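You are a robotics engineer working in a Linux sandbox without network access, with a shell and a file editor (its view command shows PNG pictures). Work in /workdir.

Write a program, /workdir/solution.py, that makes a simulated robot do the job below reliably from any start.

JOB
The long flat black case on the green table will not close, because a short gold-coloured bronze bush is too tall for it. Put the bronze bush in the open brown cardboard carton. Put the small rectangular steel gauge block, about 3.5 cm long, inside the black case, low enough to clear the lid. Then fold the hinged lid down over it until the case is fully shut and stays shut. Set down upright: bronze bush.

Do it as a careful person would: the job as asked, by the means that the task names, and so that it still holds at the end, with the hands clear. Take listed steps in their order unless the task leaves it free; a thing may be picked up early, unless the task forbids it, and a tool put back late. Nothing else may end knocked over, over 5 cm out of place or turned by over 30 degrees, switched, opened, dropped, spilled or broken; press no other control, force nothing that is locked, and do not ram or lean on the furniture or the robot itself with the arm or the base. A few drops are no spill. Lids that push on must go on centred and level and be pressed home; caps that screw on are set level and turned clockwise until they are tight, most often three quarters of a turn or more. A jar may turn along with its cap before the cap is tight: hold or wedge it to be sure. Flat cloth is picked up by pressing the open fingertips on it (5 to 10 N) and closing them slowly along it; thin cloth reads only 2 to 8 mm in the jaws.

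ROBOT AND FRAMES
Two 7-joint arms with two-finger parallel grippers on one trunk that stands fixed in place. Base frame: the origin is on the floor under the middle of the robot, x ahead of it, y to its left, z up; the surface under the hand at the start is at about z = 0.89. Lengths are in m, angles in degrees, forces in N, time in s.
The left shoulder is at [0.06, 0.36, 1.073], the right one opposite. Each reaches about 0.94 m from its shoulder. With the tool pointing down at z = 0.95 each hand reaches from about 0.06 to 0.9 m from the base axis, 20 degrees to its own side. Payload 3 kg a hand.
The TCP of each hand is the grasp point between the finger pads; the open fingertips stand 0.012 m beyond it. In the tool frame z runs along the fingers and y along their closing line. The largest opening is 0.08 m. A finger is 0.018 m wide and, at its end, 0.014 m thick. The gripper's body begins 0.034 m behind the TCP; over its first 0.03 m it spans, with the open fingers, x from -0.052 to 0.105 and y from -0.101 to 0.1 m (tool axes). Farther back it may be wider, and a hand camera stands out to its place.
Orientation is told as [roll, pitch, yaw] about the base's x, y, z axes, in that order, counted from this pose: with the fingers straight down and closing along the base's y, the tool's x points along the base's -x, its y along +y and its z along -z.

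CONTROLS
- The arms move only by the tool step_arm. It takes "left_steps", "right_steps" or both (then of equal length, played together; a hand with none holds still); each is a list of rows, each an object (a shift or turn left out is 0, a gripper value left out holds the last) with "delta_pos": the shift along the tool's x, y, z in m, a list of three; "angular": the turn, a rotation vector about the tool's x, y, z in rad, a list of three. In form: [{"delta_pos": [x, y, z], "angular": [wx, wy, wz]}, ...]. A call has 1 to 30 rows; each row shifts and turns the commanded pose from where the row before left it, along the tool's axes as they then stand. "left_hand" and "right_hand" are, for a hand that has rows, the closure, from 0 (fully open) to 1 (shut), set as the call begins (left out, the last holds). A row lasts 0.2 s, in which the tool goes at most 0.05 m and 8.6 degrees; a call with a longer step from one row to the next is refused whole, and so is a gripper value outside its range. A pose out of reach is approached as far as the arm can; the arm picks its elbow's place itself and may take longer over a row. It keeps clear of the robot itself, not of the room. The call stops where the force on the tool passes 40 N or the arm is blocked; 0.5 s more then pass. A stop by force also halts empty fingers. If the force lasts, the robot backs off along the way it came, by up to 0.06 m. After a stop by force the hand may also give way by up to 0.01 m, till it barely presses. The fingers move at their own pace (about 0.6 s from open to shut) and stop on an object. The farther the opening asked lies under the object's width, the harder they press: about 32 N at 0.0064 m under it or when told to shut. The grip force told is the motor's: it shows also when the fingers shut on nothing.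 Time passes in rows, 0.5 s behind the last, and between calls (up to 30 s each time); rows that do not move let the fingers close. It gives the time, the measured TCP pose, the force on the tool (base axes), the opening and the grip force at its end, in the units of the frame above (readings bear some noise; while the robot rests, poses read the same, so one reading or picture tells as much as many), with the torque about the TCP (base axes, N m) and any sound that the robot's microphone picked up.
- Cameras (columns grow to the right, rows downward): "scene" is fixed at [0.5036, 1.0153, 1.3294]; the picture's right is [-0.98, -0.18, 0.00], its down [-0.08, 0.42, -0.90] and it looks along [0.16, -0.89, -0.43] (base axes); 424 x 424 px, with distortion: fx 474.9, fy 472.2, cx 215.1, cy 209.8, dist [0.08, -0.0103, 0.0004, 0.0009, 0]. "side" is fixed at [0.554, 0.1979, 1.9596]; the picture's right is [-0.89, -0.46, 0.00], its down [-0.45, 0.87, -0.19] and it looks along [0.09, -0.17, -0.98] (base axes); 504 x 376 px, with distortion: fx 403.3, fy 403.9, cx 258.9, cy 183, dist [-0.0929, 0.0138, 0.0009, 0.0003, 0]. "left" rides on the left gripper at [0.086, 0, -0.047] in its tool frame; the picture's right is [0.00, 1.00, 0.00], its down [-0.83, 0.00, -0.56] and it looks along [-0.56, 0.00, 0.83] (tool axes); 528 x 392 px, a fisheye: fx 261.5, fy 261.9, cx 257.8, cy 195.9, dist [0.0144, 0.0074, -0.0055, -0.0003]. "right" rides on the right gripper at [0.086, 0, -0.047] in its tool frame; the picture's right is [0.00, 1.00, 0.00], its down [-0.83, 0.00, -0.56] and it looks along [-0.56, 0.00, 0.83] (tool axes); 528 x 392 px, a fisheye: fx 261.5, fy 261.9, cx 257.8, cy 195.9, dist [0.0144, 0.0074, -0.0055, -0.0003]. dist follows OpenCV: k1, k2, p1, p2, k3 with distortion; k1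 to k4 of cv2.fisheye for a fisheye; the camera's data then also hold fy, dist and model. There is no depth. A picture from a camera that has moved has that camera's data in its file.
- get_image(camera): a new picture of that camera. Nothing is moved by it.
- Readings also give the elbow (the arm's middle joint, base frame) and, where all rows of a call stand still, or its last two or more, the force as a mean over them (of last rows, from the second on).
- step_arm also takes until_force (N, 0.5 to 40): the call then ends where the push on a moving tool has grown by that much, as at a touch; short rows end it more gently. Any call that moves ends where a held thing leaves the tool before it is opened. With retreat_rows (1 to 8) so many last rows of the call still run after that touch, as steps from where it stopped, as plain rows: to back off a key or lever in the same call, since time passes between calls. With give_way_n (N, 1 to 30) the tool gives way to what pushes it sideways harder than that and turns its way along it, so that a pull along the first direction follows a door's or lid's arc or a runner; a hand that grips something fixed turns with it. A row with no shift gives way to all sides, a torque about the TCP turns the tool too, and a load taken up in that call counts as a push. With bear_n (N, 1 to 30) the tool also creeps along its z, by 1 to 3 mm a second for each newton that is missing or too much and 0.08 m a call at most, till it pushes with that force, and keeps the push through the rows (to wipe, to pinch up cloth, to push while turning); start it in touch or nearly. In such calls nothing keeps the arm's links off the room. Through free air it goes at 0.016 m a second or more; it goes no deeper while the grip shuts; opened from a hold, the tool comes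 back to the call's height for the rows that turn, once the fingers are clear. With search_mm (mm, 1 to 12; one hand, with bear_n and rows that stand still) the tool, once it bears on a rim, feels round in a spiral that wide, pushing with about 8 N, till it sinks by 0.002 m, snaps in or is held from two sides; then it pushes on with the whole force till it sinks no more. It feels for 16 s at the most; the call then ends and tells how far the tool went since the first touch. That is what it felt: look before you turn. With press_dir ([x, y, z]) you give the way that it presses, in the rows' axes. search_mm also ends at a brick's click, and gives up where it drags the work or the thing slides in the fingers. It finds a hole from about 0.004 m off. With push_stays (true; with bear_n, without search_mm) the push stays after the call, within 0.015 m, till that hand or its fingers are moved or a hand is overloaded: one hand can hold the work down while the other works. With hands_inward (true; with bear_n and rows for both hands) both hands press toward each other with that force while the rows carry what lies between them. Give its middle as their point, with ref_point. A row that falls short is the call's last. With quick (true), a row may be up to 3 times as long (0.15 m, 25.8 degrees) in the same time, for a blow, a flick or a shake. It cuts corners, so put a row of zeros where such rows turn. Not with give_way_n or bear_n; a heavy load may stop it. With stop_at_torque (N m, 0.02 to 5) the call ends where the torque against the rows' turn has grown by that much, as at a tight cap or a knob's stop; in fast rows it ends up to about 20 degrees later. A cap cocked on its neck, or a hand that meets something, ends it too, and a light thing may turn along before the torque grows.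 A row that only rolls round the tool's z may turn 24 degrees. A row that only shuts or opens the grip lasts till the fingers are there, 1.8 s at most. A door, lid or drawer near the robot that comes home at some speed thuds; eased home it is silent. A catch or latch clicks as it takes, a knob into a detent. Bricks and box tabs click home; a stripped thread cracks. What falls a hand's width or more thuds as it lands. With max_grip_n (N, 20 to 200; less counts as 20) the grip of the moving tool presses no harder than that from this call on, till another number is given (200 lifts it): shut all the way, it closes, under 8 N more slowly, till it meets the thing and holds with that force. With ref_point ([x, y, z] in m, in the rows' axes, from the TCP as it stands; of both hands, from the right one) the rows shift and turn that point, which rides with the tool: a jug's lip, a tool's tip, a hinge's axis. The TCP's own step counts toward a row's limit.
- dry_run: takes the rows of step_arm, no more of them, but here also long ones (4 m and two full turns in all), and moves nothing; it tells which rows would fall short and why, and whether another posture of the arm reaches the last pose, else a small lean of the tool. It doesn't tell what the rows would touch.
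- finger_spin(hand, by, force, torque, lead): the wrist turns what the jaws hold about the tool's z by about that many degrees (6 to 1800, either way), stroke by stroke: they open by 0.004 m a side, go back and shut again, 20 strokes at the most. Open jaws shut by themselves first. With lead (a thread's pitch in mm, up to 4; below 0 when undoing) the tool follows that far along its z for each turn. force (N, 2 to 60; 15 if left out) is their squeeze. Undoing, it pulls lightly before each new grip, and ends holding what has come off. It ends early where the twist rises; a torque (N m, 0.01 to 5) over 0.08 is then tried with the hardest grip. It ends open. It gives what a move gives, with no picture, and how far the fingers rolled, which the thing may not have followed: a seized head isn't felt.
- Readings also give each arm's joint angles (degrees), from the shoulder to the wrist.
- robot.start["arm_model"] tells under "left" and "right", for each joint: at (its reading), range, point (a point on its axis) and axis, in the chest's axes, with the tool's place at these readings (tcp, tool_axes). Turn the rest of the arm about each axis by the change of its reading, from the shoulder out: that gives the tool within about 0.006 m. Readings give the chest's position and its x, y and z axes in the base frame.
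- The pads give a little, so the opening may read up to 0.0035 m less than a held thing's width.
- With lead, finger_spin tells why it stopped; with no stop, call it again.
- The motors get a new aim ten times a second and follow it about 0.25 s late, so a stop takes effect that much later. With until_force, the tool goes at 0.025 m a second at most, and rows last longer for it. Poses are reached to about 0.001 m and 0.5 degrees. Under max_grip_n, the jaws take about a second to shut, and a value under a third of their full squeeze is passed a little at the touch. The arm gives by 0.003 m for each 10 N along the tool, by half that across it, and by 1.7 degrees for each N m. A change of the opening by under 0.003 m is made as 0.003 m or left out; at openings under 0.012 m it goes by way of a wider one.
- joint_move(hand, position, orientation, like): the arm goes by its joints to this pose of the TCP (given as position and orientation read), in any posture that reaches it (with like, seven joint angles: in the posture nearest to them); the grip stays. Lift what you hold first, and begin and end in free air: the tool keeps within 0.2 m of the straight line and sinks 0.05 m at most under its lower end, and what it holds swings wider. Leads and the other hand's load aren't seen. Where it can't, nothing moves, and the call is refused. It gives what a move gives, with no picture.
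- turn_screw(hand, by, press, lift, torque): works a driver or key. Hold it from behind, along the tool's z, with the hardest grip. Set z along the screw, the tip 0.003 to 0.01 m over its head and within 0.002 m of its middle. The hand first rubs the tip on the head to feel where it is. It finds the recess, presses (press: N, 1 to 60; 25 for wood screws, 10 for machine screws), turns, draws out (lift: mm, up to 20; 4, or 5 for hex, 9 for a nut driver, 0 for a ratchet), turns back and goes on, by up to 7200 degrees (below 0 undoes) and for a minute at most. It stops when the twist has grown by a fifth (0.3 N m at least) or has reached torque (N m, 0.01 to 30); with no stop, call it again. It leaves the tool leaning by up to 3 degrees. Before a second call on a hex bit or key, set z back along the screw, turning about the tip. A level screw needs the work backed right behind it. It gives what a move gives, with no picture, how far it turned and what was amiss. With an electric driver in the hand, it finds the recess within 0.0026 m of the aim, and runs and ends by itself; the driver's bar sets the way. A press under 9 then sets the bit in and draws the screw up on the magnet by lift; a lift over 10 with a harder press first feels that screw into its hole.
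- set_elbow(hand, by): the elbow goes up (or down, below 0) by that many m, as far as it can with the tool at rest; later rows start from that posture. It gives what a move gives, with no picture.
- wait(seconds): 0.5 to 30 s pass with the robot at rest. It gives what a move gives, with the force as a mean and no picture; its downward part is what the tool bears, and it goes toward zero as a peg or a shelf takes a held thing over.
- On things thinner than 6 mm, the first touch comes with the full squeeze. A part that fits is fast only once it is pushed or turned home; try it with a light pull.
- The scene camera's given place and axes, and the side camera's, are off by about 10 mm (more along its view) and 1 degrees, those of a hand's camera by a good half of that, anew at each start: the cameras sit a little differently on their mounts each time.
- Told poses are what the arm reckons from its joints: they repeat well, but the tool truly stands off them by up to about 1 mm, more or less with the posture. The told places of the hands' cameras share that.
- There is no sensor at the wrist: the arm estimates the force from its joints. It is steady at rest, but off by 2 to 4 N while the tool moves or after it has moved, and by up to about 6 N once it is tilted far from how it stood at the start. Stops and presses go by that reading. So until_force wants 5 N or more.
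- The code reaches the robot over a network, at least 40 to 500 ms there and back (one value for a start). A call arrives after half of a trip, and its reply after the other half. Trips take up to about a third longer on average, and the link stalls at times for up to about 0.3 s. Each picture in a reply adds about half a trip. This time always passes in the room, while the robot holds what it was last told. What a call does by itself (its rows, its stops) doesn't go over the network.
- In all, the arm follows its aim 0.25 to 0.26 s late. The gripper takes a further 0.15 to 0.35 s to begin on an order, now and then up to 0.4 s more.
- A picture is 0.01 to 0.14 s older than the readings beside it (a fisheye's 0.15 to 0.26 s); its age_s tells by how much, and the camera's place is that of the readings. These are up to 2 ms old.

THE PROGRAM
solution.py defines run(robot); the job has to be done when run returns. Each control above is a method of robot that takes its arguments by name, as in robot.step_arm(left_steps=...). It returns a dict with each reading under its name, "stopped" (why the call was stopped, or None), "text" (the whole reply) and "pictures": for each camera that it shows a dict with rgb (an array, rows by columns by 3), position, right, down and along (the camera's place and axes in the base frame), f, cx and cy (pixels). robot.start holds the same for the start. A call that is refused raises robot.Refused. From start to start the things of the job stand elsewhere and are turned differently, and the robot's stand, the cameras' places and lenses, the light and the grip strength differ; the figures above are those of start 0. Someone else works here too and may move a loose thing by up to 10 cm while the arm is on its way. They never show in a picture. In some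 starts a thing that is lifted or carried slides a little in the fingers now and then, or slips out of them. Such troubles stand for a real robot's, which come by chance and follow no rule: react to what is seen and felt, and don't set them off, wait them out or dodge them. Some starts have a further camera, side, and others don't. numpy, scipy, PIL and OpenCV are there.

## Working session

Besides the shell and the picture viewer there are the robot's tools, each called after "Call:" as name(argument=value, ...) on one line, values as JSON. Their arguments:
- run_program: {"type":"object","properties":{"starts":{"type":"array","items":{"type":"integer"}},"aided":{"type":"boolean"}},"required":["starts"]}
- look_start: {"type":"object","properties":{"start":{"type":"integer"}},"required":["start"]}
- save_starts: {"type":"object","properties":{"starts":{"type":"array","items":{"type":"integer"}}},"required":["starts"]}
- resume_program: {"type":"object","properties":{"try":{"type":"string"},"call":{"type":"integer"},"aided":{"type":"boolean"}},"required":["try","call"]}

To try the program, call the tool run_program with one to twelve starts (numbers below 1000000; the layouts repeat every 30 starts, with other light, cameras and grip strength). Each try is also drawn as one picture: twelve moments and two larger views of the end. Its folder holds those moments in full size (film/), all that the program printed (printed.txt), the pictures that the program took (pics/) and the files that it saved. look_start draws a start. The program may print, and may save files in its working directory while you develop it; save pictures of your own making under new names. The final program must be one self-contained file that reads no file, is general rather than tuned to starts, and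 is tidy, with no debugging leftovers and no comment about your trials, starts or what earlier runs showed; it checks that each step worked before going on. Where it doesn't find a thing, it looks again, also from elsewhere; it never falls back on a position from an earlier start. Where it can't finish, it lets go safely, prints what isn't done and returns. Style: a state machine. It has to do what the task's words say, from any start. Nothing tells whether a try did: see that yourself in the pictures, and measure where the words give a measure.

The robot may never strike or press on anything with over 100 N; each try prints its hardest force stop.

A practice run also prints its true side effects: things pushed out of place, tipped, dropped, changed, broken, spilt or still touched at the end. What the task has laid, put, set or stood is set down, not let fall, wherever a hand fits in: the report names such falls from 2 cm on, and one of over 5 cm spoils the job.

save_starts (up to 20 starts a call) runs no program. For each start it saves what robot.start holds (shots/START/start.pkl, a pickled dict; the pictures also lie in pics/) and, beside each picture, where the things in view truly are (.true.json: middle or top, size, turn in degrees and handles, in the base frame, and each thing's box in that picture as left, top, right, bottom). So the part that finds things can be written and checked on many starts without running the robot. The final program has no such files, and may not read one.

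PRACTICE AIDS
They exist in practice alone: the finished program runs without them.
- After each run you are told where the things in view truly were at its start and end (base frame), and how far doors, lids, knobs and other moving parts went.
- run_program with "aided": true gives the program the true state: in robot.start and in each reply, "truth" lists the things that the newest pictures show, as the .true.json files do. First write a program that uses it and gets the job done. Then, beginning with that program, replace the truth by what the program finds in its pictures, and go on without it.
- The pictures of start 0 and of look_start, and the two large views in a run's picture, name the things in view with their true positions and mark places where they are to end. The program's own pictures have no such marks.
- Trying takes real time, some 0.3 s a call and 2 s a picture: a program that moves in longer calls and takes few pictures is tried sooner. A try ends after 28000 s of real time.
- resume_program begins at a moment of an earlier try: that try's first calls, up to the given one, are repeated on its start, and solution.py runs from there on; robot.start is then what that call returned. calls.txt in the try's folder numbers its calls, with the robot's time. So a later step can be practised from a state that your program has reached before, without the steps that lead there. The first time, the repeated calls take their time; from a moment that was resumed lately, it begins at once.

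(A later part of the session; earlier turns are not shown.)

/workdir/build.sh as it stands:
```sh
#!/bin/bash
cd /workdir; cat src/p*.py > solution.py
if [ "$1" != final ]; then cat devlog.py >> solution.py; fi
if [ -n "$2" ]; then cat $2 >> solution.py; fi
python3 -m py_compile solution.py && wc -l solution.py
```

```bash
cd /workdir && cat src/p6_plan.py
```

```text
# ---------------------------------------------------------------- planning

def way_in(pose, rise=RISE):
    """The poses that lead to a grasp or a resting place, the outermost first."""
    return [pose.shifted(rise * UP).backed(back) for back in WAY_IN] + [pose]


def tip_drop(lean):
    """How far the fingers' lowest corner is under the TCP."""
    return TIP_LENGTH * np.cos(np.radians(lean)) + TIP_HALF_WIDTH * abs(np.sin(np.radians(lean)))


@dataclass(frozen=True, eq=False)
class Grasp:
    held: Thing             # the part as it lies once the jaws are shut
    pose: Pose
    opening: float
    widths: tuple           # between which the shut jaws must read
    lean: float             # of the hand when it sets the part down
    cost: float
    final: bool             # whether the part may go to its container in this hold, or only to the table

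    @cached_property
    def corners(self):
        """The held part's corners in the tool frame."""
        return self.pose.to_local(self.held.solids()[0])

    @property
    def rise(self):
        """A hand that lies low comes in along its fingers, as it may have to reach under something."""
        return RISE if self.pose.axes[2, 2] < -np.cos(np.radians(42)) else 0.0

    def shuts_freely(self, arm, scene):
        """Whether no wall stands between the fingers."""
        openings = np.linspace(self.opening, 0, 8)
        return arm.clearance(scene, *stacked([self.pose] * len(openings)), openings).min() > -0.004

    def resting_pose(self, spot, closing):
        """The hand's pose when the part rests on a spot."""
        axes = tool_axes(closing, self.lean)
        corners = self.corners @ axes.T
        return Pose(spot - (*corners[:, :2].mean(axis=0), corners[:, 2].min()), axes)


def tipping_grasps(block):
    """For a block that stands on end: a hand that leans the other way after the move lays it down."""
    corners = block.frame.to_local(block.solids()[0])
    for side, skew, (lean, later), play in itertools.product(
            range(0, 360, 90), range(-30, 31, 10), TIPPING_TURNS, (0.011, 0.006)):
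        span = 2 * np.abs(corners @ heading(side + skew)).max()
        place = block.frame.p + (block.floor - TABLE_Z + 0.72 * block.height) * UP
        yield Grasp(replace(block, yaw=block.yaw + skew), Pose(place, tool_axes(block.yaw + side + skew, lean)),
                    span + 2 * play, (EMPTY_JAWS, span + 0.008), later,
                    (skew / 18) ** 2 + (lean / 45) ** 2 + 100 * (0.011 - play), final=True)


def block_grasps(block):
    """Across the block's width, where jaws that are askew turn it as they shut, or from end to end.

    Askew from end to end, the jaws pinch only two edges: that will do just to move the block to a better place.
    A hand that lies low grips with the part of its pads that is ahead of the TCP.
    """
    length, breadth = block.footprint
    holds = []      # the closing line, the shift of the TCP, how the block turns, its width in the jaws, a cost
    for skew, shift in itertools.product(range(-48, 49, 8), (0, -0.008, 0.008)):
        holds.append((90 + skew, shift * heading(0), skew, breadth, (skew / 24) ** 2 + 25 * abs(shift)))
    for skew, shift in itertools.product(range(-35, 36, 7), (0, -0.004, 0.004)):
        if not shift or abs(skew) < 25:
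            cost = 0.7 + 2 * bool(skew) + (skew / 20) ** 2 + 200 * abs(shift)
            holds.append((skew, shift * heading(90 + skew), 0, length, cost))
    corners = block.frame.to_local(block.solids()[0])
    for (closing, shift, turn, width, cost), flip, lean, play in itertools.product(
            holds, (0, 180), (25, 18, 9, 0, -10, -20, -28, -35, -40, -44, -47, -50), (0.011, 0.006)):
        span = 2 * np.abs((corners - shift) @ heading(closing)).max()
        ahead = 0.003 * (lean < -42) * heading(closing + flip + 90)
        middle = block.frame.to_base(shift - ahead + (block.floor - TABLE_Z + TIP_GAP + tip_drop(lean)) * UP)
        yield Grasp(replace(block, yaw=block.yaw + turn), Pose(middle, tool_axes(block.yaw + closing + flip, lean)),
                    span + 2 * play, (width - 0.008, span + 0.008), lean,
                    cost + (lean / 45) ** 2 + 100 * (0.011 - play), final=(closing - turn) % 90 == 0)


def bush_holds(bush):
    """The closing lines for a bush, each with its skew and the hand's leans before and after the move.

    Jaws that are askew turn a lying bush as they shut. A hand that leans the other way after the move stands a
    lying bush up, or lays a standing one down; so a bush that is upside down takes two such moves.
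    """
    level = [(lean, lean) for lean in (22, 14, 7, 0, -10, -22, -35)]
    if bush.standing:
        return [(closing, 0, *leans) for closing in range(0, 360, 10)
                for leans in level + list(QUARTER_TURNS if bush.top < 0 else ())]
    return [(bush.yaw + side + skew, skew, *leans) for side in range(0, 360, 90) for skew in range(-36, 37, 12)
            for leans in level + list(QUARTER_TURNS if side % 180 and abs(skew) < 30 else ())]


def bush_grasps(bush):
    corners = bush.solids()[0] - bush.middle
    for (closing, skew, lean, later), play in itertools.product(bush_holds(bush), (0.012, 0.006)):
        axes, held = tool_axes(closing, lean), replace(bush, yaw=bush.yaw + skew)
        top_rise = bush.top * (tool_axes(closing, later) @ axes.T @ held.axis)[2]
        if top_rise < -0.5 and not bush.standing:
            continue
        cost = (skew / 18) ** 2 + 100 * (0.012 - play)
        if lean == later:
            cost += (lean / 30) ** 2 + (0 if bush.right_way_up else 5)
            gaps = (0.006, 0.01, 0.014) if bush.standing else (TIP_GAP,)
            places = [(bush.frame.p + shift * heading(closing + 90), gap, 70 * (gap - gaps[0]) + 150 * abs(shift))
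                      for gap in gaps for shift in (0, -0.004, 0.004)]
        else:
            cost += (75 - abs(lean - later)) / 12
            middle = bush.middle + 0.003 * (lean < -30) * axes[:, 0]
            sinking = bush.floor + TIP_GAP + tip_drop(lean) - middle[2]
            places = [(middle + axes[:, 2] * sinking / axes[2, 2], TIP_GAP, 0)]
        span = 2 * np.abs(corners @ axes[:, 1]).max()
        for (x, y, _), gap, extra in places:
            yield Grasp(held, Pose(np.array([x, y, bush.floor + gap + tip_drop(lean)]), axes), span + 2 * play,
                        (BUSH_DIAMETER - 0.004, span + 0.003), later, cost + extra, final=top_rise > 0.5)


def grasps_for(part):
    if isinstance(part, Bush):
        return bush_grasps(part)
    return block_grasps(part) if part.right_way_up else tipping_grasps(part)


def case_spots(case):
    """Pairs of a resting place and its cost."""
    return [(case.frame.to_base((along, across, CASE_FLOOR)), 3 * abs(along) + 20 * abs(across))
            for along in (0, -0.04, 0.04, -0.08, 0.08) for across in (0, 0.01, 0.02, -0.01)]


def carton_spots(scene):
    spots = scene.carton.frame.to_base(list(itertools.product(
        np.arange(-0.125, 0.13, 0.025), (-0.035, -0.018, 0, 0.018, 0.035), [CARTON_FLOOR])))
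    costs = 4 * shortfall(scene.floor.grid.read(scene.floor.room, spots), 0.03, 0.07)
    return [(spots[index], costs[index]) for index in np.argsort(costs)[:30] if np.isfinite(costs[index])]


def table_spots(scene, part):
    """Bare places on which a part can be put down for a better grasp."""
    spots = scene.table.grid.points()[::10, ::10].reshape(-1, 3)
    spots = spots[scene.table.grid.read(scene.table.room, spots) > 0.04]
    way = np.linalg.norm(spots - part.frame.p, axis=-1)
    costs = (shortfall(np.min([box.distance(spots) for box in scene.boxes], axis=0), 0.045, 0.13) + way
             + shortfall(REACH - nearest_shoulder(spots), 0.12, 0.25))
    return [(spots[index], costs[index]) for index in np.argsort(costs)[:30] if np.isfinite(costs[index])]


class Planner:
    """Chooses poses for the arms, and keeps away from those that have failed."""

    def __init__(self, arms):
        self.arms = arms
        self.failed = []

    def costs(self, arm, scene, poses, opening, load=None, **limits):
        costs = arm.strain(scene, poses, opening, load, **limits)
        p, axes = stacked(poses)
        for pose in (pose for side, pose in self.failed if side == arm.side):
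            alike = np.sum(axes * pose.axes, axis=(1, 2)) > 1 + 2 * np.cos(np.radians(12))
            costs += 4 * (alike & (np.linalg.norm(p - pose.p, axis=-1) < 0.03))
        return costs

    def placings(self, scene, arm, grasp, spots):
        """Pairs of a cost and a pose in which a grasped part rests on one of the spots, the best first."""
        options = [(cost, grasp.resting_pose(spot, closing))
                   for spot, cost in spots for closing in scene.case.yaw + np.arange(0, 360, 12)]
        if not options:
            return []
        costs, poses = zip(*options)
        costs = costs + self.costs(arm, scene, poses, grasp.opening, grasp.corners, rise=RISE)
        return [(costs[index], poses[index]) for index in np.argsort(costs) if np.isfinite(costs[index])]

    def transfer(self, scene, part, spots, final):
        """The cost, arm and grasp of the best way to bring a part to one of the spots, for good if `final`."""
        grasps = [grasp for grasp in grasps_for(part) if grasp.final or not final]
        best, placing_costs = (np.inf, None, None), {}
        if not grasps:
            return best
        poses, openings, rises = zip(*((grasp.pose, grasp.opening, grasp.rise) for grasp in grasps))
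        options = [(grasp.cost + cost, arm, grasp) for arm in self.arms
                   for grasp, cost in zip(grasps, self.costs(arm, scene, poses, openings, rise=rises))]
        floor = min((cost for _, cost in spots), default=np.inf)
        for cost, arm, grasp in sorted(options, key=lambda option: option[0]):
            if cost + floor + 0.1 >= best[0]:
                break
            alike = (arm.side, grasp.lean, round(grasp.pose.p[2], 3), round(grasp.pose.axes[2, 0], 2))
            if alike not in placing_costs:
                placing_costs[alike] = next(iter(self.placings(scene, arm, grasp, spots)), (np.inf,))[0]
            if cost + placing_costs[alike] < best[0] and grasp.shuts_freely(arm, scene):
                best = (cost + placing_costs[alike], arm, grasp)
        return best

    def lookout(self, scene, arms, point, normal, distances, eyes_before):
        """The arm and pose for a good picture of a face with this middle and normal, from another side than before."""
        poses, eyes, costs = [], [], []
        for closing, lean, slant, distance in itertools.product(
                range(0, 360, 20), (0, -15, -30, 12, 25), (5, 13, 22, 35), distances):
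            axes = tool_axes(closing, lean)
            sight = axes @ (-np.sin(np.radians(slant)), 0, np.cos(np.radians(slant)))
            pose = Pose(point - distance * sight - axes @ CAMERA_PLACE, axes)
            in_picture = np.radians(slant + 9) * distance > 0.02
            if in_picture and pose.p[2] > LOWEST_LOOKOUT and sight @ normal < -0.5:
                poses.append(pose)
                eyes.append(point - distance * sight)
                costs.append(4 * (1 + sight @ normal) + 1.3 * np.log(distance) + (lean / 60) ** 2 + (slant < 10) * 0.2)
        eyes, gap = np.array(eyes), (0.03, 0.05) if min(distances) > 0.1 else (0.013, 0.025)
        costs = np.where(scene.in_sight(eyes, point), costs, np.inf)
        for eye in eyes_before:
            costs += 2 * ramp(np.linalg.norm(unit(eyes - point) - unit(eye - point), axis=-1), 0.5, 0.1)
        options = []
        for rank, arm in enumerate(arms):
            turn = np.abs(arm.twist(*stacked(poses)) - arm.twist(arm.pose.p, arm.pose.axes))
            total = costs + self.costs(arm, scene, poses, FULL_OPENING, gap=gap) + turn / 250 + 0.7 * rank
            options.append((total.min(), arm, poses[np.argmin(total)]))
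        cost, arm, pose = min(options, key=lambda option: option[0])
        return (arm, pose) if np.isfinite(cost) else (None, None)

    def carton_stroke(self, scene, after):
        """The arm and path with which shut fingertips push the carton's wall from inside, to give the later scene."""
        swing = wrap(after.carton.yaw - scene.carton.yaw, 180)
        after = replace(after, carton=replace(after.carton, yaw=scene.carton.yaw + swing))
        side = np.sign(scene.carton.frame.to_local(after.carton.frame.p)[1])
        end = np.sign(swing) * side
        place = (end * CARTON_LEVER, side * (CARTON_SIZE[1] / 2 - 0.037), CARTON_SIZE[2] - 0.006)
        options = []
        for arm, turn, lean in itertools.product(self.arms, range(0, 360, 90), (0, 12, -12, -24)):
            first, last = (Pose(state.carton.frame.to_base(place), tool_axes(scene.carton.yaw + turn, lean))
                           for state in (scene, after))
            cost = self.costs(arm, scene, [first], 0.0) + self.costs(arm, after, [last], 0.0) + (lean / 20) ** 2
            options.append((cost[0], arm, [first, last.shifted(0.02 * side * after.carton.frame.axes[:, 1]), last]))
        cost, arm, path = min(options, key=lambda option: option[0])
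        if not np.isfinite(cost):
            raise Setback("no hand can reach into the carton")
        return arm, path

    def lid_stroke(self, scene, goal):
        """The arm and path with which shut fingertips swing the lid to an angle; it begins above the lid."""
        case = scene.case
        behind = 1 if goal <= max(case.lid, LID_AJAR) else -1
        start = max(case.lid, LID_AJAR) + 20 * behind
        angles = np.linspace(start, goal, 2 + int(abs(goal - start) / 7))
        options = []
        for arm, along, turn in itertools.product(self.arms, (0, -0.05, 0.05, -0.1, 0.1), (0, 180)):
            contact = (along, LID_CONTACT, LID_THICKNESS * (behind > 0))
            offset = TIP_LENGTH * UP - behind * TIP_HALF_WIDTH * case.frame.axes[:, 1]
            path = [Pose(replace(case, lid=angle).lid_frame.to_base(contact) + offset, tool_axes(case.yaw + turn))
                    for angle in angles]
            path.insert(0, arm.raised(path[0], TABLE_Z + 0.16))
            costs = self.costs(arm, scene.with_lid(0), path, 0.0)
            options.append((costs.max() + 8 * abs(along), arm, path))
        cost, arm, path = min(options, key=lambda option: option[0])
        if not np.isfinite(cost):
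            raise Setback("no hand can reach the lid")
        return arm, path
```

```bash
cd /workdir && cat src/p7_job.py
```

```text
# ---------------------------------------------------------------- the job

class State(Enum):
    """Each state is run by the method of Job that its value names."""
    SURVEY = "survey"
    SEARCH = "search"
    INSPECT = "inspect"
    TELL_ENDS = "tell_ends"
    PLAN = "plan"
    SWING_LID = "swing_lid"
    TURN_CARTON = "turn_carton"
    GRASP = "grasp"
    CARRY = "carry"
    SET_DOWN = "set_down"
    SHUT_LID = "shut_lid"
    CHECK_LID = "check_lid"
    RECOVER = "recover"
    END = "end"


MOST_VISITS = {State.SURVEY: 12, State.INSPECT: 150, State.SWING_LID: 6, State.SHUT_LID: 5}
STEPS = ("the bronze bush is not standing in the carton", "the gauge block is not in the case", "the case is not shut")


class Job:
    def __init__(self, robot):
        self.robot = robot
        self.troubles = (Setback, robot.Refused, cv2.error, ValueError)     # the last two: a fit has broken down
        self.arms = [Arm(robot, side) for side in ("right", "left")]
        self.planner = Planner(self.arms)
        self.arm = self.arms[0]     # the arm at work
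        self.step = 0               # the index of the first of STEPS that is still to do
        self.scene = None
        self.views = []             # the pictures of the last survey
        self.surveys = 0
        self.leads = []             # places at which to look for the part
        self.tried = []             # those at which it was not found, each with the best score there
        self.searches = 0           # since the part was last seen
        self.part = None
        self.sure = False           # whether it was seen beyond doubt
        self.doubted = None         # the part as it was last thought to be gone
        self.missed = []            # sightings at which the jaws have shut on nothing
        self.kept_upright = True    # whether the bush is known to stand the right way up
        self.grip = None
        self.direct = True          # whether the part goes straight to its container, or by way of the table
        self.was_set_down = False
        self.target = None          # the pose that the hand is working toward
        self.wanted = None          # the scene as it should be for the grasp
        self.carton_home = None     # the carton as it stood before it was pushed aside

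    def run(self):
        state, visits = State.SURVEY, Counter()
        while state is not State.END and visits[state] < MOST_VISITS.get(state, 50):
            visits[state] += 1
            try:
                state = getattr(self, state.value)()
            except self.troubles as trouble:
                print(f"{state.value}: {trouble}")
                state = State.RECOVER

    # Helpers

    @property
    def kind(self):
        return (Bush, Block)[self.step]

    @property
    def container(self):
        return (self.scene.carton, self.scene.case)[self.step]

    def go_on(self):
        """The state in which the job goes on after a survey, a setback or a finished step."""
        if self.scene is None:
            return State.SURVEY
        if self.arm.load is not None:
            return State.CARRY
        if self.step < 2:
            return State.INSPECT if self.leads else State.SEARCH
        if self.carton_home:
            self.wanted, self.carton_home = replace(self.scene, carton=self.carton_home), None
            return State.TURN_CARTON
        return State.SHUT_LID if self.step == 2 else State.END

    def park(self, arm):
        place = over_table(arm.shoulder + 0.36 * heading(25 * arm.sign), 0.36)
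        if arm.load is None and np.linalg.norm(arm.pose.p - place) > 0.02:
            arm.travel(self.scene, Pose(place, tool_axes(90)), FULL_OPENING)

    def use(self, arm):
        """Gives an arm the table: the other one goes out of its way."""
        self.arm = self.arms[1 - self.arms.index(arm)]
        self.park(self.arm)
        self.arm = arm

    def look(self):
        """A picture from where the hand stands; the case and the carton must still be in their places."""
        view = self.arm.look()
        if self.scene.contradicted_by(view):
            self.views = []
            raise Setback("the case or the carton is not as it was")
        return view

    def looks_at(self, point, count, distances, normal=UP):
        """Takes pictures of a face with this middle and normal, one by one and from different sides."""
        eyes = []
        arms = sorted(self.arms, key=lambda arm: np.linalg.norm(point - arm.shoulder) - 0.12 * (arm is self.arm))
        for _ in range(count):
            arm, pose = self.planner.lookout(self.scene, arms, point, normal, distances, eyes)
            if arm is None:
                return
            self.use(arm)
            self.target = pose
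            arm.travel(self.scene, pose, FULL_OPENING)
            self.target = None
            eyes.append(pose.to_base(CAMERA_PLACE))
            yield self.look()

    def glint_at(self, end, count):
        """The mean of the two brightest glints at an end of the bush, or None if that end can't be seen."""
        glints = []
        for view in self.looks_at(end.p, count, CLOSE_UP, end.axes[:, 2]):
            glint = chamfer_glint(view, end)
            glints = glints if glint is None else sorted(glints + [glint])[-2:]
            if len(glints) == 2 and glints[0] > TOP_GLINT:
                break
        return np.mean(glints) if glints else None

    def spots(self, scene, direct):
        if not direct:
            return table_spots(scene, self.part)
        return carton_spots(scene) if self.kind is Bush else case_spots(scene.case)

    def is_home(self, part):
        return self.container.depth_inside(part.solids()[0]).min() > -0.003 and part.right_way_up

    def is_mistaken(self, part):
        return sum(part.gap_to(miss) < 0.008 and part.height == miss.height for miss in self.missed) > 1

    def untried(self, places):
        return [place for place in places if all(np.linalg.norm(place - lead) > 0.04 for lead, _ in self.tried)]

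    def take_stock(self):
        """The state that follows on a sighting of the part."""
        return self.finish_step() if self.was_set_down and self.is_home(self.part) else State.PLAN

    def finish_step(self):
        self.step += 1
        self.leads, self.was_set_down = [], False
        return self.go_on()

    # The states

    def survey(self):
        """Sweeps both cameras over the table and finds the case, the carton and the clutter.

        It sweeps from further places too if they are not found, or if the part has been searched for in vain.
        """
        earlier, holder = self.scene, self.arm if self.arm.load is not None else None
        views = [] if self.surveys else [arm.view(self.robot.start["pictures"][arm.side]) for arm in self.arms]
        self.surveys += 1
        for sweep, swing in enumerate((0, 22, -22)):
            for arm in sorted(self.arms, key=lambda arm: arm is holder):
                self.use(arm)
                for twist, radius, height in ((70, 0.6, 0.26), (0, 0.66, 0.24), (-70, 0.62, 0.26)):
                    place = arm.shoulder + radius * heading(arm.sign * max(arm.outward + swing, MOST_INWARD))
                    with suppress(FellShort):       # a picture from near that place will do
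                        arm.travel(self.scene, arm.twisted(over_table(place, height), -UP, twist), FULL_OPENING)
                    views.append(arm.look())
            if sweep < min(self.searches, 2):
                continue
            if earlier is None:
                calibrate(views)
            case = find_case(views, earlier and earlier.case)
            carton = case and find_carton(views, case.solids())
            if carton:
                self.scene = Scene.seen_in(views, case, carton)
                self.views, self.leads = views, []
                return self.go_on()
        raise Setback("the case or the carton is not to be seen")

    def search(self):
        """Lists places to look at: likely ones, those around the first that was tried, and those hard to see."""
        likely = [part.frame.p for part, score in self.scene.search(self.kind, self.views) if score > 0.25]
        again = [lead for lead, score in sorted(self.tried, key=lambda tried: -tried[1])[:2] if score > FAINT]
        around = [lead + 0.1 * heading(angle) for lead, _ in self.tried[:1] for angle in range(0, 360, 60)]
        self.leads = (self.untried(likely)[:3] + self.untried(around) + again
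                      + self.untried(self.scene.blind_spots(20))[:5])
        self.searches += 1
        return State.INSPECT

    def inspect(self):
        """Looks closely at the next lead. This also checks a part that has been set down."""
        if not self.leads:
            return State.SURVEY
        lead, views = self.leads.pop(0), []
        aim = lead
        for count, distances in ((2, FIRST_LOOK), (3, SECOND_LOOK)):
            views += self.looks_at(aim + 0.012 * UP, count, distances)
            fits = [fit for fit in self.scene.search(self.kind, views, lead) if not self.is_mistaken(fit[0])]
            part, score = next((fit for fit in fits if np.linalg.norm(fit[0].frame.p - lead) < 0.05), (None, 0.0))
            if not FAINT < score < CLEAR:
                break
            aim = part.frame.p
        if score < LEAST_SCORES[min(self.searches, len(LEAST_SCORES) - 1)]:
            self.tried.append((lead, score))
            self.leads[:0] = self.untried(part.frame.p for part, score in fits if score > FAINT)[:2]
            return State.INSPECT
        self.part, self.sure = part, score > CLEAR
        self.leads, self.tried, self.searches = [part.frame.p], [], 0
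        if self.kind is Block:
            return self.take_stock()
        bush = posture_of(part, views)
        self.part = replace(bush, top=int(self.kept_upright and bush.standing))
        return self.take_stock() if self.part.right_way_up else State.TELL_ENDS

    def tell_ends(self):
        """Finds out which end of a bush that has fallen or been turned is its top."""
        bush = self.part
        if bush.standing:
            glint = self.glint_at(bush.end(1), 6)
            lead = 0 if glint is None else glint - TOP_GLINT
        else:
            glints = [self.glint_at(bush.end(sign), 2) for sign in (1, -1)]
            lead = np.subtract(*(TOP_GLINT / 2 if glint is None else glint for glint in glints))
        self.part = replace(bush, top=int(np.sign(lead)))
        self.kept_upright = self.part.right_way_up
        return self.take_stock()

    def plan(self):
        """Takes the easiest way: straight or by way of the table, and with the lid or the carton moved if need be."""
        now = self.scene
        openings = [(0.0, State.GRASP, now)]
        openings += [(2.5 + (LID_OPEN - angle) / 20, State.SWING_LID, now.with_lid(angle))
                     for angle in LID_STOPS if abs(angle - now.case.lid) > 6]
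        if self.kind is Block and not self.carton_home:
            openings += [(7 + 60 * push, State.TURN_CARTON, scene) for push, scene in now.with_carton_turned()]
        ways = [(extra + 4 * (not direct), direct, *way) for extra, *way in openings for direct in (True, False)]
        least, best = np.inf, None
        for extra, direct, state, scene in sorted(ways, key=lambda way: way[0]):
            if extra < least:
                cost, arm, grasp = self.planner.transfer(scene, self.part, self.spots(scene, direct), direct)
                if cost + extra < least:
                    least, best = cost + extra, (state, arm, scene, direct, grasp)
        if best is None:
            if self.sure and self.is_home(self.part):
                return self.finish_step()
            self.views = []
            raise Setback(f"no hand can take the {self.part.name}")
        state, arm, self.wanted, self.direct, self.grip = best
        if state is State.GRASP:
            self.use(arm)
        return state

    def turn_carton(self):
        """Pushes one end of the carton a little aside, to make room for the hand, or back again."""
        arm, (inside, pushed, eased) = self.planner.carton_stroke(self.scene, self.wanted)
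        self.use(arm)
        self.target = inside
        arm.travel(self.scene, arm.raised(inside, inside.p[2] + 0.045), 0.0)
        self.look()
        arm.move([inside], 0.012, until_force=10)
        self.carton_home, self.views = self.scene.carton if self.step < 2 else None, []
        arm.move([pushed], 0.004, until_force=15)
        self.scene, self.target = self.wanted, None
        arm.move([eased, eased, arm.raised(eased, eased.p[2] + 0.045)], 0.012)
        return State.SURVEY

    def push_lid(self, goal):
        arm, path = self.planner.lid_stroke(self.scene, goal)
        self.use(arm)
        self.target = path[1]
        arm.travel(self.scene, path[0], 0.0)
        self.look()
        self.views, views = [], self.views      # if the stroke fails, the lid's angle is unknown
        arm.move(path[1:], 0.012, until_force=12)
        self.scene, self.views, self.target = self.scene.with_lid(goal), views, None

    def swing_lid(self):
        """Swings the lid part of the way, to make room for the hand."""
        away = 0.008 * np.sign(self.wanted.case.lid - self.scene.case.lid) * self.scene.case.frame.axes[:, 1]
        self.push_lid(self.wanted.case.lid)
        clear = self.arm.pose.shifted(away)
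        self.arm.move([clear, clear, self.arm.raised(clear, TABLE_Z + 0.17)], 0.012)
        self.look()
        return State.INSPECT

    def grasp(self):
        arm, grip, self.target = self.arm, self.grip, self.grip.pose
        path = way_in(grip.pose, grip.rise)
        arm.travel(self.scene, path[0], grip.opening)
        in_front = self.scene.in_front(self.scene.container_of(self.part))
        view = self.look()
        seen, score = fit_part(self.part, [view], in_front, any_posture=False)
        found_again = self.doubted and self.doubted.gap_to(self.part) < 0.004
        if shows(view, self.part, in_front) and not found_again and (score < 0.2 or seen.gap_to(self.part) > 0.008):
            self.target, self.doubted = None, self.part
            raise Setback(f"the {self.part.name} is no longer where it was")
        self.was_set_down = False
        if not arm.follow(path[1:] + path[-1:], 0.02, until_force=10):
            arm.follow([arm.pose.shifted(0.002 * UP)], 0.002)       # the part may lie on the clipboard
        if np.any(np.abs(arm.pose.p - grip.pose.p) > (0.005, 0.005, 0.01)):
            raise Setback(f"the hand has not reached the {self.part.name}")
        arm.set_jaws(0.0)
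        if arm.opening < EMPTY_JAWS:
            self.missed.append(self.part)
        if not max(grip.widths[0], EMPTY_JAWS) < arm.opening < grip.widths[1]:
            arm.set_jaws(grip.opening)
            raise Setback(f"the jaws have not got the {self.part.name}")
        arm.load, self.target = grip.corners, None
        self.kept_upright = False
        arm.move(path[-2::-1], 0.012)
        return State.CARRY

    def carry(self):
        """Brings the part over its resting place and sees that this is still there."""
        placings = self.planner.placings(self.scene, self.arm, self.grip, self.spots(self.scene, self.direct))
        if not placings and self.direct:
            self.direct = False
            return State.CARRY
        if not placings:
            return State.END
        self.target = placings[0][1]
        self.arm.travel(self.scene, way_in(self.target)[0])
        self.look()
        return State.SET_DOWN

    def set_down(self):
        """Lowers the part till it touches, which is early if it has slid down in the fingers, and lets go."""
        arm = self.arm
        arm.follow(way_in(self.target)[1:-1], 0.02, until_force=10)
        for _ in range(3):
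            arm.follow([self.target.shifted(-0.006 * UP)], 0.0015, until_force=6)
            if arm.pose.p[2] < self.target.p[2] + 0.003:
                break
        early = arm.pose.p - self.target.p
        if np.any(np.abs(early) > (0.012, 0.012, MOST_SLIDE)):
            raise Setback("the hand has met something above the resting place")
        way_out = way_in(self.target.shifted(max(early[2], 0) * UP))[-2::-1]
        self.leads = [over_table(arm.pose.to_base(arm.load.mean(axis=0)))]
        arm.load, self.target, self.was_set_down = None, None, True
        self.kept_upright = self.grip.held.right_way_up and early[2] < 0.005
        arm.set_jaws(max(self.grip.opening, arm.opening + 0.012))
        arm.move(way_out, 0.012)
        return State.INSPECT

    def shut_lid(self):
        """Folds the lid down and presses it, a little harder each time, till its catch takes."""
        self.push_lid(LID_AJAR)
        arm, self.arm.heard = self.arm, ""
        self.scene = self.scene.with_lid(0.0)
        above, resting = arm.pose, arm.force[2]
        shut_z = TABLE_Z + CASE_SIZE[2] + LID_THICKNESS + TIP_LENGTH
        arm.follow([above.shifted((shut_z + 0.004 - above.p[2]) * UP)], 0.004)
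        for _ in range(8):
            if "click" in arm.heard or arm.force[2] - resting > LID_PRESS:
                break
            arm.follow([arm.pose.shifted(-0.003 * UP)], 0.002)
        latched = "click" in arm.heard or abs(arm.pose.p[2] - shut_z) < 0.0025
        arm.follow([above, arm.raised(above, TABLE_Z + 0.12)], 0.012)
        if not latched:
            raise Setback("the lid's catch has not taken")
        return State.CHECK_LID

    def check_lid(self):
        views = list(self.looks_at(self.scene.case.frame.p + 0.035 * UP, 1, (0.24, 0.28)))
        case = best_of([fit_container(replace(self.scene.case, lid=angle), views) for angle in (0, 40, 80)], 0.3)
        if case is None or case.lid > LID_AJAR:
            self.views = []
            raise Setback("the lid has not stayed down")
        return self.finish_step()

    def recover(self):
        """Backs the hand off, notes what has failed, and finds out where to go on."""
        arm = self.arm
        if self.target is not None and self.views:
            self.planner.failed.append((arm.side, self.target))
        self.target = None
        if self.step < 2 and self.grip is not None and arm.opening < EMPTY_JAWS:
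            self.leads.insert(0, over_table(arm.pose.p))
        clear = arm.pose.backed(float(np.clip(TABLE_Z + 0.09 - arm.pose.p[2], 0, 0.06)))
        arm.follow([clear, clear], 0.012)
        return self.go_on() if self.views else State.SURVEY

    def end(self):
        """Sets down what is still held, takes the hands away and tells what is not done."""
        for arm in self.arms:
            try:
                if arm.load is not None:
                    arm.follow([arm.pose.shifted((TABLE_Z - arm.pose.p[2]) * UP)], 0.003, until_force=6)
                    arm.load = None
                    arm.set_jaws(arm.opening + 0.015)
                    arm.follow([arm.pose.backed(0.07)], 0.012)
                self.park(arm)
            except self.troubles as trouble:
                print(f"end: {trouble}")
        print("Not done: " + "; ".join(STEPS[self.step:]) + "." if self.step < len(STEPS) else "The job is done.")


def run(robot):
    job = Job(robot)
    try:
        job.run()
    finally:
        job.end()
```

```bash
cd /workdir && cat src/p1_head.py src/p5_arm.py
```

```text
"""Bush into the carton, gauge block into the case, lid shut.

The hand cameras are first calibrated on the table's texture. Things are then found by fitting
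their outlines to several pictures, and every move is planned against a model of the hand, the
arm's reach and the things on the table. A state machine (class Job) does the steps in order,
looks again before each one and checks it afterwards.
"""
import itertools
from collections import Counter
from contextlib import suppress
from dataclasses import dataclass, replace
from enum import Enum
from functools import cached_property, lru_cache

import cv2
import numpy as np
from scipy.ndimage import distance_transform_edt
from scipy.optimize import least_squares
from scipy.spatial.transform import Rotation

UP = np.array([0.0, 0.0, 1.0])
TABLE_Z = 0.89

# Sizes of the things, in m.
CASE_SIZE = (0.28, 0.10, 0.018)
CASE_WALL, CASE_FLOOR, LID_THICKNESS = 0.006, 0.004, 0.012
LID_OPEN = 105.0
CARTON_SIZE = (0.36, 0.17, 0.06)
CARTON_WALL, CARTON_FLOOR = 0.005, 0.003
BUSH_DIAMETER, BUSH_BORE, BUSH_HEIGHT = 0.023, 0.0165, 0.025
BLOCK_SIZE = (0.035, 0.014, 0.009)
SMALL_THING_HEIGHT = 0.026
TRAY_SIZE = (0.60, 0.40, 0.085)
TRAY_OVERHANG, TRAY_UNDERSIDE = 0.055, 0.044
BOTTLE_HEIGHT, BOTTLE_LABEL_HEIGHT = 0.21, 0.11

# The robot, in m and degrees.
SHOULDERS = {"left": np.array([0.06, 0.36, 1.073]), "right": np.array([0.06, -0.36, 1.073])}
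REACH, ARM_LENGTH = 0.94, 0.7194            # from the shoulder to the TCP and to the wrist
WRIST_BACK, WRIST_OFFSET = 0.2077, 0.088    # the wrist's place behind the TCP and beside the tool's axis
TWIST_RANGE = (-205.0, 115.0)
MOST_INWARD = -45.0                         # how far a survey swings an arm across the trunk
CAMERA_PLACE = np.array([0.086, 0.0, -0.047])
FULL_OPENING, EMPTY_JAWS = 0.08, 0.004
TIP_LENGTH, TIP_HALF_WIDTH = 0.012, 0.009

# How the work is done.
TIP_GAP = 0.002                             # between the fingertips and the ground at a grasp, in m
MOST_SLIDE = 0.022                          # how far a part can slide down in the fingers and still be held, in m
WAY_IN = (0.055, 0.027, 0.0)                # how far back the hand is on its way to a grasp or a resting place, in m
RISE = 0.015                                # how much higher it is on that way, in m
LOWEST_LOOKOUT = TABLE_Z + 0.05             # of the TCP while a picture is taken, in m
FIRST_LOOK = (0.17, 0.2, 0.24)              # distances from which a part is looked at, in m
SECOND_LOOK = (0.12, 0.145, 0.17)           # the same, where the first look leaves a doubt
CLOSE_UP = (0.055, 0.065, 0.08, 0.1, 0.125)  # the same, for an end of the bush
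FAINT, CLEAR = 0.38, 0.65                   # scores of a part's fit between which there is doubt
LEAST_SCORES = (0.55, 0.55, 0.48, 0.42)     # that a part's fit needs, after so many searches for it
TOP_GLINT = 0.21                            # the least glint of the bush's top end, as a log ratio of brightness
CARTON_PUSHES = (0.05, 0.07, 0.09)          # how far the carton's end may be pushed aside for a while, in m
CARTON_LEVER = 0.15                         # how far from its middle it is pushed, in m
LID_CONTACT = 0.083                         # how far from the hinge the fingertips push the lid, in m
LID_STOPS = (100.0, 85.0, 75.0)             # angles at which the lid stays by itself
LID_AJAR = 12.0                             # the angle from which the lid is pressed straight down
LID_PRESS = 28.0                            # the hardest press on the lid, in N
# The hand's leans before and after a move that turns the bush over, or that lays the block down from its end.
QUARTER_TURNS = ((-50, 25), (-45, 25), (-50, 18), (25, -50), (25, -45), (18, -50))
TIPPING_TURNS = ((25, -28), (15, -38), (5, -47), (-28, 25), (-38, 15), (-47, 5))


# ---------------------------------------------------------------- geometry

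def unit(vectors):
    return vectors / np.linalg.norm(vectors, axis=-1, keepdims=True)


def heading(degrees):
    """The level unit vector with this azimuth."""
    angle = np.radians(degrees)
    return np.array([np.cos(angle), np.sin(angle), 0.0])


def azimuth(vector):
    return float(np.degrees(np.arctan2(vector[1], vector[0])))


def wrap(degrees, period=360.0):
    return (degrees + period / 2) % period - period / 2


def over_table(point, height=0.0):
    """The point that lies straight over or under this one, at a height above the table."""
    return np.array([point[0], point[1], TABLE_Z + height])


def level_axes(yaw):
    return np.column_stack([heading(yaw), heading(yaw + 90), UP])


@lru_cache(maxsize=4096)
def tool_axes(closing, lean=0.0):
    """Axes of a hand whose fingers close along a level line with the azimuth `closing`.

    The hand leans about that line, toward its camera's side if `lean` is positive.
    """
    y = heading(closing)
    angle = np.radians(lean)
    z = -np.cos(angle) * UP - np.sin(angle) * heading(closing + 90)
    return np.column_stack([np.cross(y, z), y, z])


def nearest_shoulder(points):
    """How far points are from the nearer shoulder, seen from above."""
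    return np.min([np.linalg.norm((points - shoulder)[..., :2], axis=-1) for shoulder in SHOULDERS.values()], axis=0)


@dataclass(frozen=True, eq=False)
class Pose:
    p: np.ndarray
    axes: np.ndarray

    def shifted(self, shift):
        return Pose(self.p + shift, self.axes)

    def backed(self, distance):
        return self.shifted(-distance * self.axes[:, 2])

    def to_base(self, points):
        return np.asarray(points) @ self.axes.T + self.p

    def to_local(self, points):
        return (np.asarray(points) - self.p) @ self.axes

    def turn_to(self, other):
        return Rotation.from_matrix(self.axes.T @ other.axes).as_rotvec()

    def toward(self, other, share):
        turn = Rotation.from_rotvec(share * self.turn_to(other)).as_matrix()
        return Pose(self.p + share * (other.p - self.p), self.axes @ turn)


CUBE = np.array(list(itertools.product((-1.0, 1.0), repeat=3)))


@dataclass(frozen=True, eq=False)
class Box:
    pose: Pose
    half: np.ndarray

    @staticmethod
    def spanning(frame, low, high):
        """The box between two corners that are given in a frame."""
        low, high = np.array(low), np.array(high)
        return Box(Pose(frame.to_base((low + high) / 2), frame.axes), (high - low) / 2)

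    def corners(self):
        return self.pose.to_base(CUBE * self.half)

    def distance(self, points):
        """Signed distance of points from the surface."""
        excess = np.abs(self.pose.to_local(points)) - self.half
        return np.linalg.norm(np.maximum(excess, 0), axis=-1) + np.minimum(excess.max(axis=-1), 0)


# ---------------------------------------------------------------- the arms

class Setback(Exception):
    """Something did not go as planned; the job backs off, looks again and tries anew."""


class FellShort(Setback):
    """The arm could not take the hand all the way."""


def balls(low, high, radius):
    """Balls that fill a box, as rows of x, y, z and radius."""
    spans = [np.linspace(a + radius, b - radius, 1 + int(np.ceil(((b - a) / radius - 2.01) / 1.5)))
             for a, b in zip(low, high)]
    return np.array([(*centre, radius) for centre in itertools.product(*spans)])


# The hand in its tool frame: one shut finger, and the body with the camera and the flange.
FINGER = np.vstack([balls((-0.009, 0, -0.012), (0.009, 0.014, 0.012), 0.005),
                    balls((-0.011, 0, -0.038), (0.011, 0.028, -0.012), 0.008)])
BODY = np.vstack([balls((-0.021, -0.102, -0.058), (0.021, 0.102, -0.034), 0.012),
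                  balls((-0.032, -0.102, -0.15), (0.032, 0.102, -0.05), 0.032),
                  balls((-0.054, -0.017, -0.084), (-0.03, 0.017, -0.041), 0.012),
                  balls((0.073, -0.016, -0.084), (0.112, 0.016, -0.043), 0.011),
                  balls((0.02, -0.015, -0.11), (0.09, 0.015, -0.08), 0.015),
                  balls((-0.046, -0.046, -0.3), (0.046, 0.046, -0.12), 0.046)])
# The wrist and the forearm, as balls: how far up the forearm, how far toward the side on which it bulges, the radius.
FOREARM = np.array([(0.0, -0.03, 0.05), (0.0, 0.02, 0.055), (0.0, 0.075, 0.053), (0.06, 0.088, 0.036),
                    (0.11, 0.082, 0.032), (0.16, 0.055, 0.042), (0.21, 0.005, 0.057), (0.28, 0.0, 0.057)])


def stacked(poses):
    return np.array([pose.p for pose in poses]), np.array([pose.axes for pose in poses])


def shortfall(value, least, ample, slack=0.0):
    """A cost: 0 for an ample value and 1 for the least that will do; steep in the slack below, then infinite."""
    cost = ramp(value, ample, least) ** 2 + 8 * ramp(value, least, least - slack - 1e-9)
    return np.where(value < least - slack, np.inf, cost)


class Arm:
    def __init__(self, robot, side):
        self.robot, self.side = robot, side
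        self.sign = 1 if side == "left" else -1
        self.shoulder = SHOULDERS[side]
        self.camera = Camera()
        self.load = None        # the corners of the held part, in the tool frame
        self.heard = ""
        self.read(robot.start)
        self.outward = self.sign * azimuth(self.pose.p - self.shoulder)

    # What the arm can reach

    def wrist(self, p, z):
        """The wrist's middle, and the direction in which it stands off the tool's axis."""
        on_axis = p - WRIST_BACK * z
        inward = self.shoulder - on_axis
        inward = unit(inward - np.sum(inward * z, axis=-1, keepdims=True) * z)
        return on_axis + WRIST_OFFSET * inward, inward

    def spare_reach(self, p, axes):
        return ARM_LENGTH - np.linalg.norm(self.wrist(p, axes[..., 2])[0] - self.shoulder, axis=-1)

    def twist(self, p, axes):
        """About the angle of the last joint."""
        inward = np.einsum("...i,...ij", self.wrist(p, axes[..., 2])[1], axes)
        angle = self.sign * np.degrees(np.arctan2(inward[..., 1], inward[..., 0]))
        middle = np.mean(TWIST_RANGE)
        return middle + wrap(angle - middle)

    def twisted(self, p, z, twist):
        """The pose with this place, direction of the fingers and twist."""
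        x = Rotation.from_rotvec(-self.sign * np.radians(twist) * z).apply(self.wrist(p, z)[1])
        return Pose(p, np.column_stack([x, np.cross(z, x), z]))

    def clearance(self, scene, p, axes, opening, load=None):
        """For each pose, the least gap between the things and the hand, its load or the forearm."""
        load = np.zeros((0, 3)) if load is None else load
        working = np.vstack([FINGER, FINGER * (1, -1, 1, 1), np.column_stack([load, np.zeros(len(load))])])
        local = np.vstack([working, BODY])
        travel = np.zeros(len(local))
        travel[:2 * len(FINGER)] = np.repeat((0.5, -0.5), len(FINGER))
        spread = np.multiply.outer(np.broadcast_to(opening, len(p)), travel)
        hand = p[:, None] + local[:, :3] @ axes.swapaxes(1, 2) + spread[..., None] * axes[:, None, :, 1]
        wrist, inward = self.wrist(p, axes[..., 2])
        bulge, forearm = self.sign * np.cross(inward, axes[..., 2]), unit(unit(self.shoulder - wrist) + 0.14 * UP)
        links = [wrist + along * forearm + aside * bulge for along, aside, _ in FOREARM]
        points = np.concatenate([hand, np.stack(links, axis=1)], axis=1)
        radii = np.concatenate([local[:, 3], FOREARM[:, 2]])
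        return np.min(scene.gaps(points, np.arange(len(radii)) < len(working)) - radii, axis=1)

    def strain(self, scene, poses, opening, load=None, rise=None, gap=(0.002, 0.016)):
        """The cost of each pose for being tight or at the arm's limits; infinite where it won't do.

        With a `rise`, the way in to each pose counts as well.
        """
        p, axes = stacked(poses)
        opening = np.broadcast_to(opening, len(p))
        twist = self.twist(p, axes)
        stages = [p] + [p + np.multiply.outer(rise, UP) - back * axes[..., 2] for back in WAY_IN if rise is not None]
        cost = (shortfall(np.minimum(twist - TWIST_RANGE[0], TWIST_RANGE[1] - twist), 0, 30)
                + 2 * shortfall(self.spare_reach(np.array(stages), axes).min(axis=0), 0.005, 0.03, slack=0.008))
        tightness = np.where(np.isfinite(cost), 0.0, np.inf)
        for staged in stages:
            left = np.flatnonzero(np.isfinite(tightness))
            if len(left):
                gaps = self.clearance(scene, staged[left], axes[left], opening[left], load)
                tightness[left] = np.maximum(tightness[left], shortfall(gaps, *gap, slack=0.005))
        return cost + 3 * tightness

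    # Ways through free air

    def raised(self, pose, height):
        """A pose lifted to a height, and drawn toward the shoulder as far as the reach asks."""
        if height <= pose.p[2]:
            return pose
        pose = pose.shifted((height - pose.p[2]) * UP)
        lack = 0.01 - self.spare_reach(pose.p, pose.axes)
        return pose.shifted(1.1 * max(lack, 0) * heading(azimuth(self.shoulder - pose.p)))

    def between(self, first, second):
        """The poses on a straight way that keeps the last joint within its range."""
        twists = [self.twist(pose.p, pose.axes) for pose in (first, second)]
        z0, z1 = first.axes[:, 2], second.axes[:, 2]
        turn = np.hypot(twists[1] - twists[0], np.degrees(np.arccos(min(z0 @ z1, 1.0))))
        count = 1 + int(max(np.linalg.norm(second.p - first.p) / 0.024, turn / 7))
        return [self.twisted(first.p + share * (second.p - first.p), unit(z0 + share * (z1 - z0)),
                             twists[0] + share * (twists[1] - twists[0])) for share in np.linspace(0, 1, count + 1)]

    def route(self, scene, goal, opening):
        """The lowest way to a goal, up, across and down, that keeps well clear of the things."""
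        def gaps(leg):
            return self.clearance(scene, *stacked(leg), opening, self.load)

        best, widest = None, -np.inf
        for height in np.arange(TABLE_Z + 0.07, TABLE_Z + 0.4, 0.02):
            stops = [self.pose, self.raised(self.pose, height), self.raised(goal, height), goal]
            up, across, down = (self.between(*pair) for pair in zip(stops, stops[1:]))
            if scene is None:
                return up + across + down
            rising, sinking = gaps(up), gaps(down)
            margin = min(gaps(across).min() - 0.025, rising.min() - 0.6 * min(rising[0], 0.025),
                         sinking.min() - 0.6 * min(sinking[-1], 0.025), self.spare_reach(*stacked(across)).min())
            if margin > widest:
                best, widest = up + up[-1:] + across + down[:1] + down, margin
            if margin >= 0:
                break
        if widest < -0.015:
            raise Setback("there is no clear way for the hand")
        return best

    # Moving and looking

    def read(self, reply):
        turn = Rotation.from_euler("xyz", reply[f"{self.side}_orientation"], degrees=True).as_matrix()
        self.pose = Pose(np.array(reply[f"{self.side}_position"]), turn @ tool_axes(90))
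        self.opening = reply[f"{self.side}_gripper_width"]
        self.force = np.array(reply[f"{self.side}_ft_force"])
        self.heard += str(reply.get("heard") or "")
        if self.load is not None and self.opening < EMPTY_JAWS:
            self.load = None
            raise Setback("the part has slipped out of the fingers")

    def rows(self, path, pace):
        """Rows for step_arm from the present pose along a path; a repeated pose makes a pause.

        They are short where the arm is nearly straight: its elbow has to turn fast there, and the hand would stray.
        """
        poses = [self.pose]
        for target in path:
            last = poses[-1]
            turn = np.degrees(np.linalg.norm(last.turn_to(target)))
            stride = min(pace, max(self.spare_reach(*stacked([last, target])).min(), 0.002))
            count = 1 + int(max(np.linalg.norm(target.p - last.p) / stride, turn / 8.4))
            poses += [last.toward(target, (index + 1) / count) for index in range(count)]
        return [dict(delta_pos=first.to_local(second.p).tolist(), angular=first.turn_to(second).tolist())
                for first, second in zip(poses, poses[1:])]

    def follow(self, path, pace, opening=None, **options):
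        """Follows a path at `pace` m a row. Returns whether it got through without a stop."""
        if opening is not None:
            options[f"{self.side}_hand"] = float(np.clip(1 - opening / FULL_OPENING, 0, 1))
        rows = self.rows(path, pace)
        for index in range(0, len(rows), 30):
            reply = self.robot.step_arm(**{f"{self.side}_steps": rows[index:index + 30]}, **options)
            self.read(reply)
            if reply["stopped"]:
                return False
        return True

    def move(self, path, pace, opening=None, **options):
        """Follows a path, and makes sure that the hand has arrived."""
        if not self.follow(path + path[-1:], pace, opening, **options):
            raise Setback("the hand was stopped on its way")
        if np.linalg.norm(self.pose.p - path[-1].p) > 0.005 or np.linalg.norm(self.pose.turn_to(path[-1])) > 0.07:
            raise FellShort("the hand fell short")

    def travel(self, scene, goal, opening=None):
        """Goes to a goal through free air; empty fingers are set to `opening` on the way."""
        opening = None if self.load is not None else opening
        self.move(self.route(scene, goal, max(opening or 0, self.opening)), 0.03, opening)

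    def set_jaws(self, opening):
        self.follow([self.pose] * 2, 1.0, opening)

    def view(self, picture):
        return View(self.camera, picture, self.pose, self.opening, self.load)

    def look(self):
        return self.view(self.robot.get_image(camera=self.side)["pictures"][self.side])
```

```bash
cd /workdir && sed -i 's/ahead = 0.003 \* (lean < -42)/ahead = 0.0015 * (lean < -42)/' src/p6_plan.py && grep -n "ahead =" src/p6_plan.py && ./build.sh && cat brief.sh && cat t_reach.py | head -60
```

```text
77:        ahead = 0.0015 * (lean < -42) * heading(closing + flip + 90)
2018 solution.py
#!/bin/bash
# brief.sh RUN [t]
f=runs/$1/log.txt
if [ -n "$2" ]; then grep -v "picture\|cpu" $f; else grep -v "^      t\|picture\|cpu" $f; fi | sed -e "s/('e case'[^)]*),\?//; s/('carton'[^)]*),\?//; s/('se lid'[^)]*),\?//" | cut -c1-210
from t_all import *
if len(sys.argv)>1:
    J=job('031_start1152');a=J.arms[1];S=J.scene
    for closing,shifts in ((-91,(.05,.035,.02,0)),(-105,(.05,.035,.025,0))):
        g=Pose(np.array([0.9195,0.032,0.9228]),tool_axes(closing,-47))
        print(closing,[round(float(a.clearance(S,*stacked([g.shifted(-s*heading(closing+90))]),0.058)[0]),4) for s in shifts])
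for r in scenes()+['031_start1152']:
    J=job(r);J.step=1;t=J.T['gauge block'];b=Block(*t['centre'][:2],t['yaw']+90)
    if nearest_shoulder(b.frame.p)<0.84: continue
    st=plan(J,b);S=J.wanted;c,a,g=J.planner.transfer(S,b,J.spots(S,J.direct),J.direct)
    W=way_in(g.pose,g.rise);p,A=stacked(W)
    print(int(r[9:])%30,st.name,a.side,'lid %.0f direct %d total %.1f'%(S.case.lid,J.direct,c),describe(g),'skew %.0f'%wrap(azimuth(g.pose.axes[:,1])-b.yaw-90*(g.widths[0]<0.02),180),'w %.0f'%(g.widths[0]*1e3+8),'spare %.4f gap %.4f'%(a.spare_reach(p,A).min(),a.clearance(S,p,A,g.opening).min()))
```

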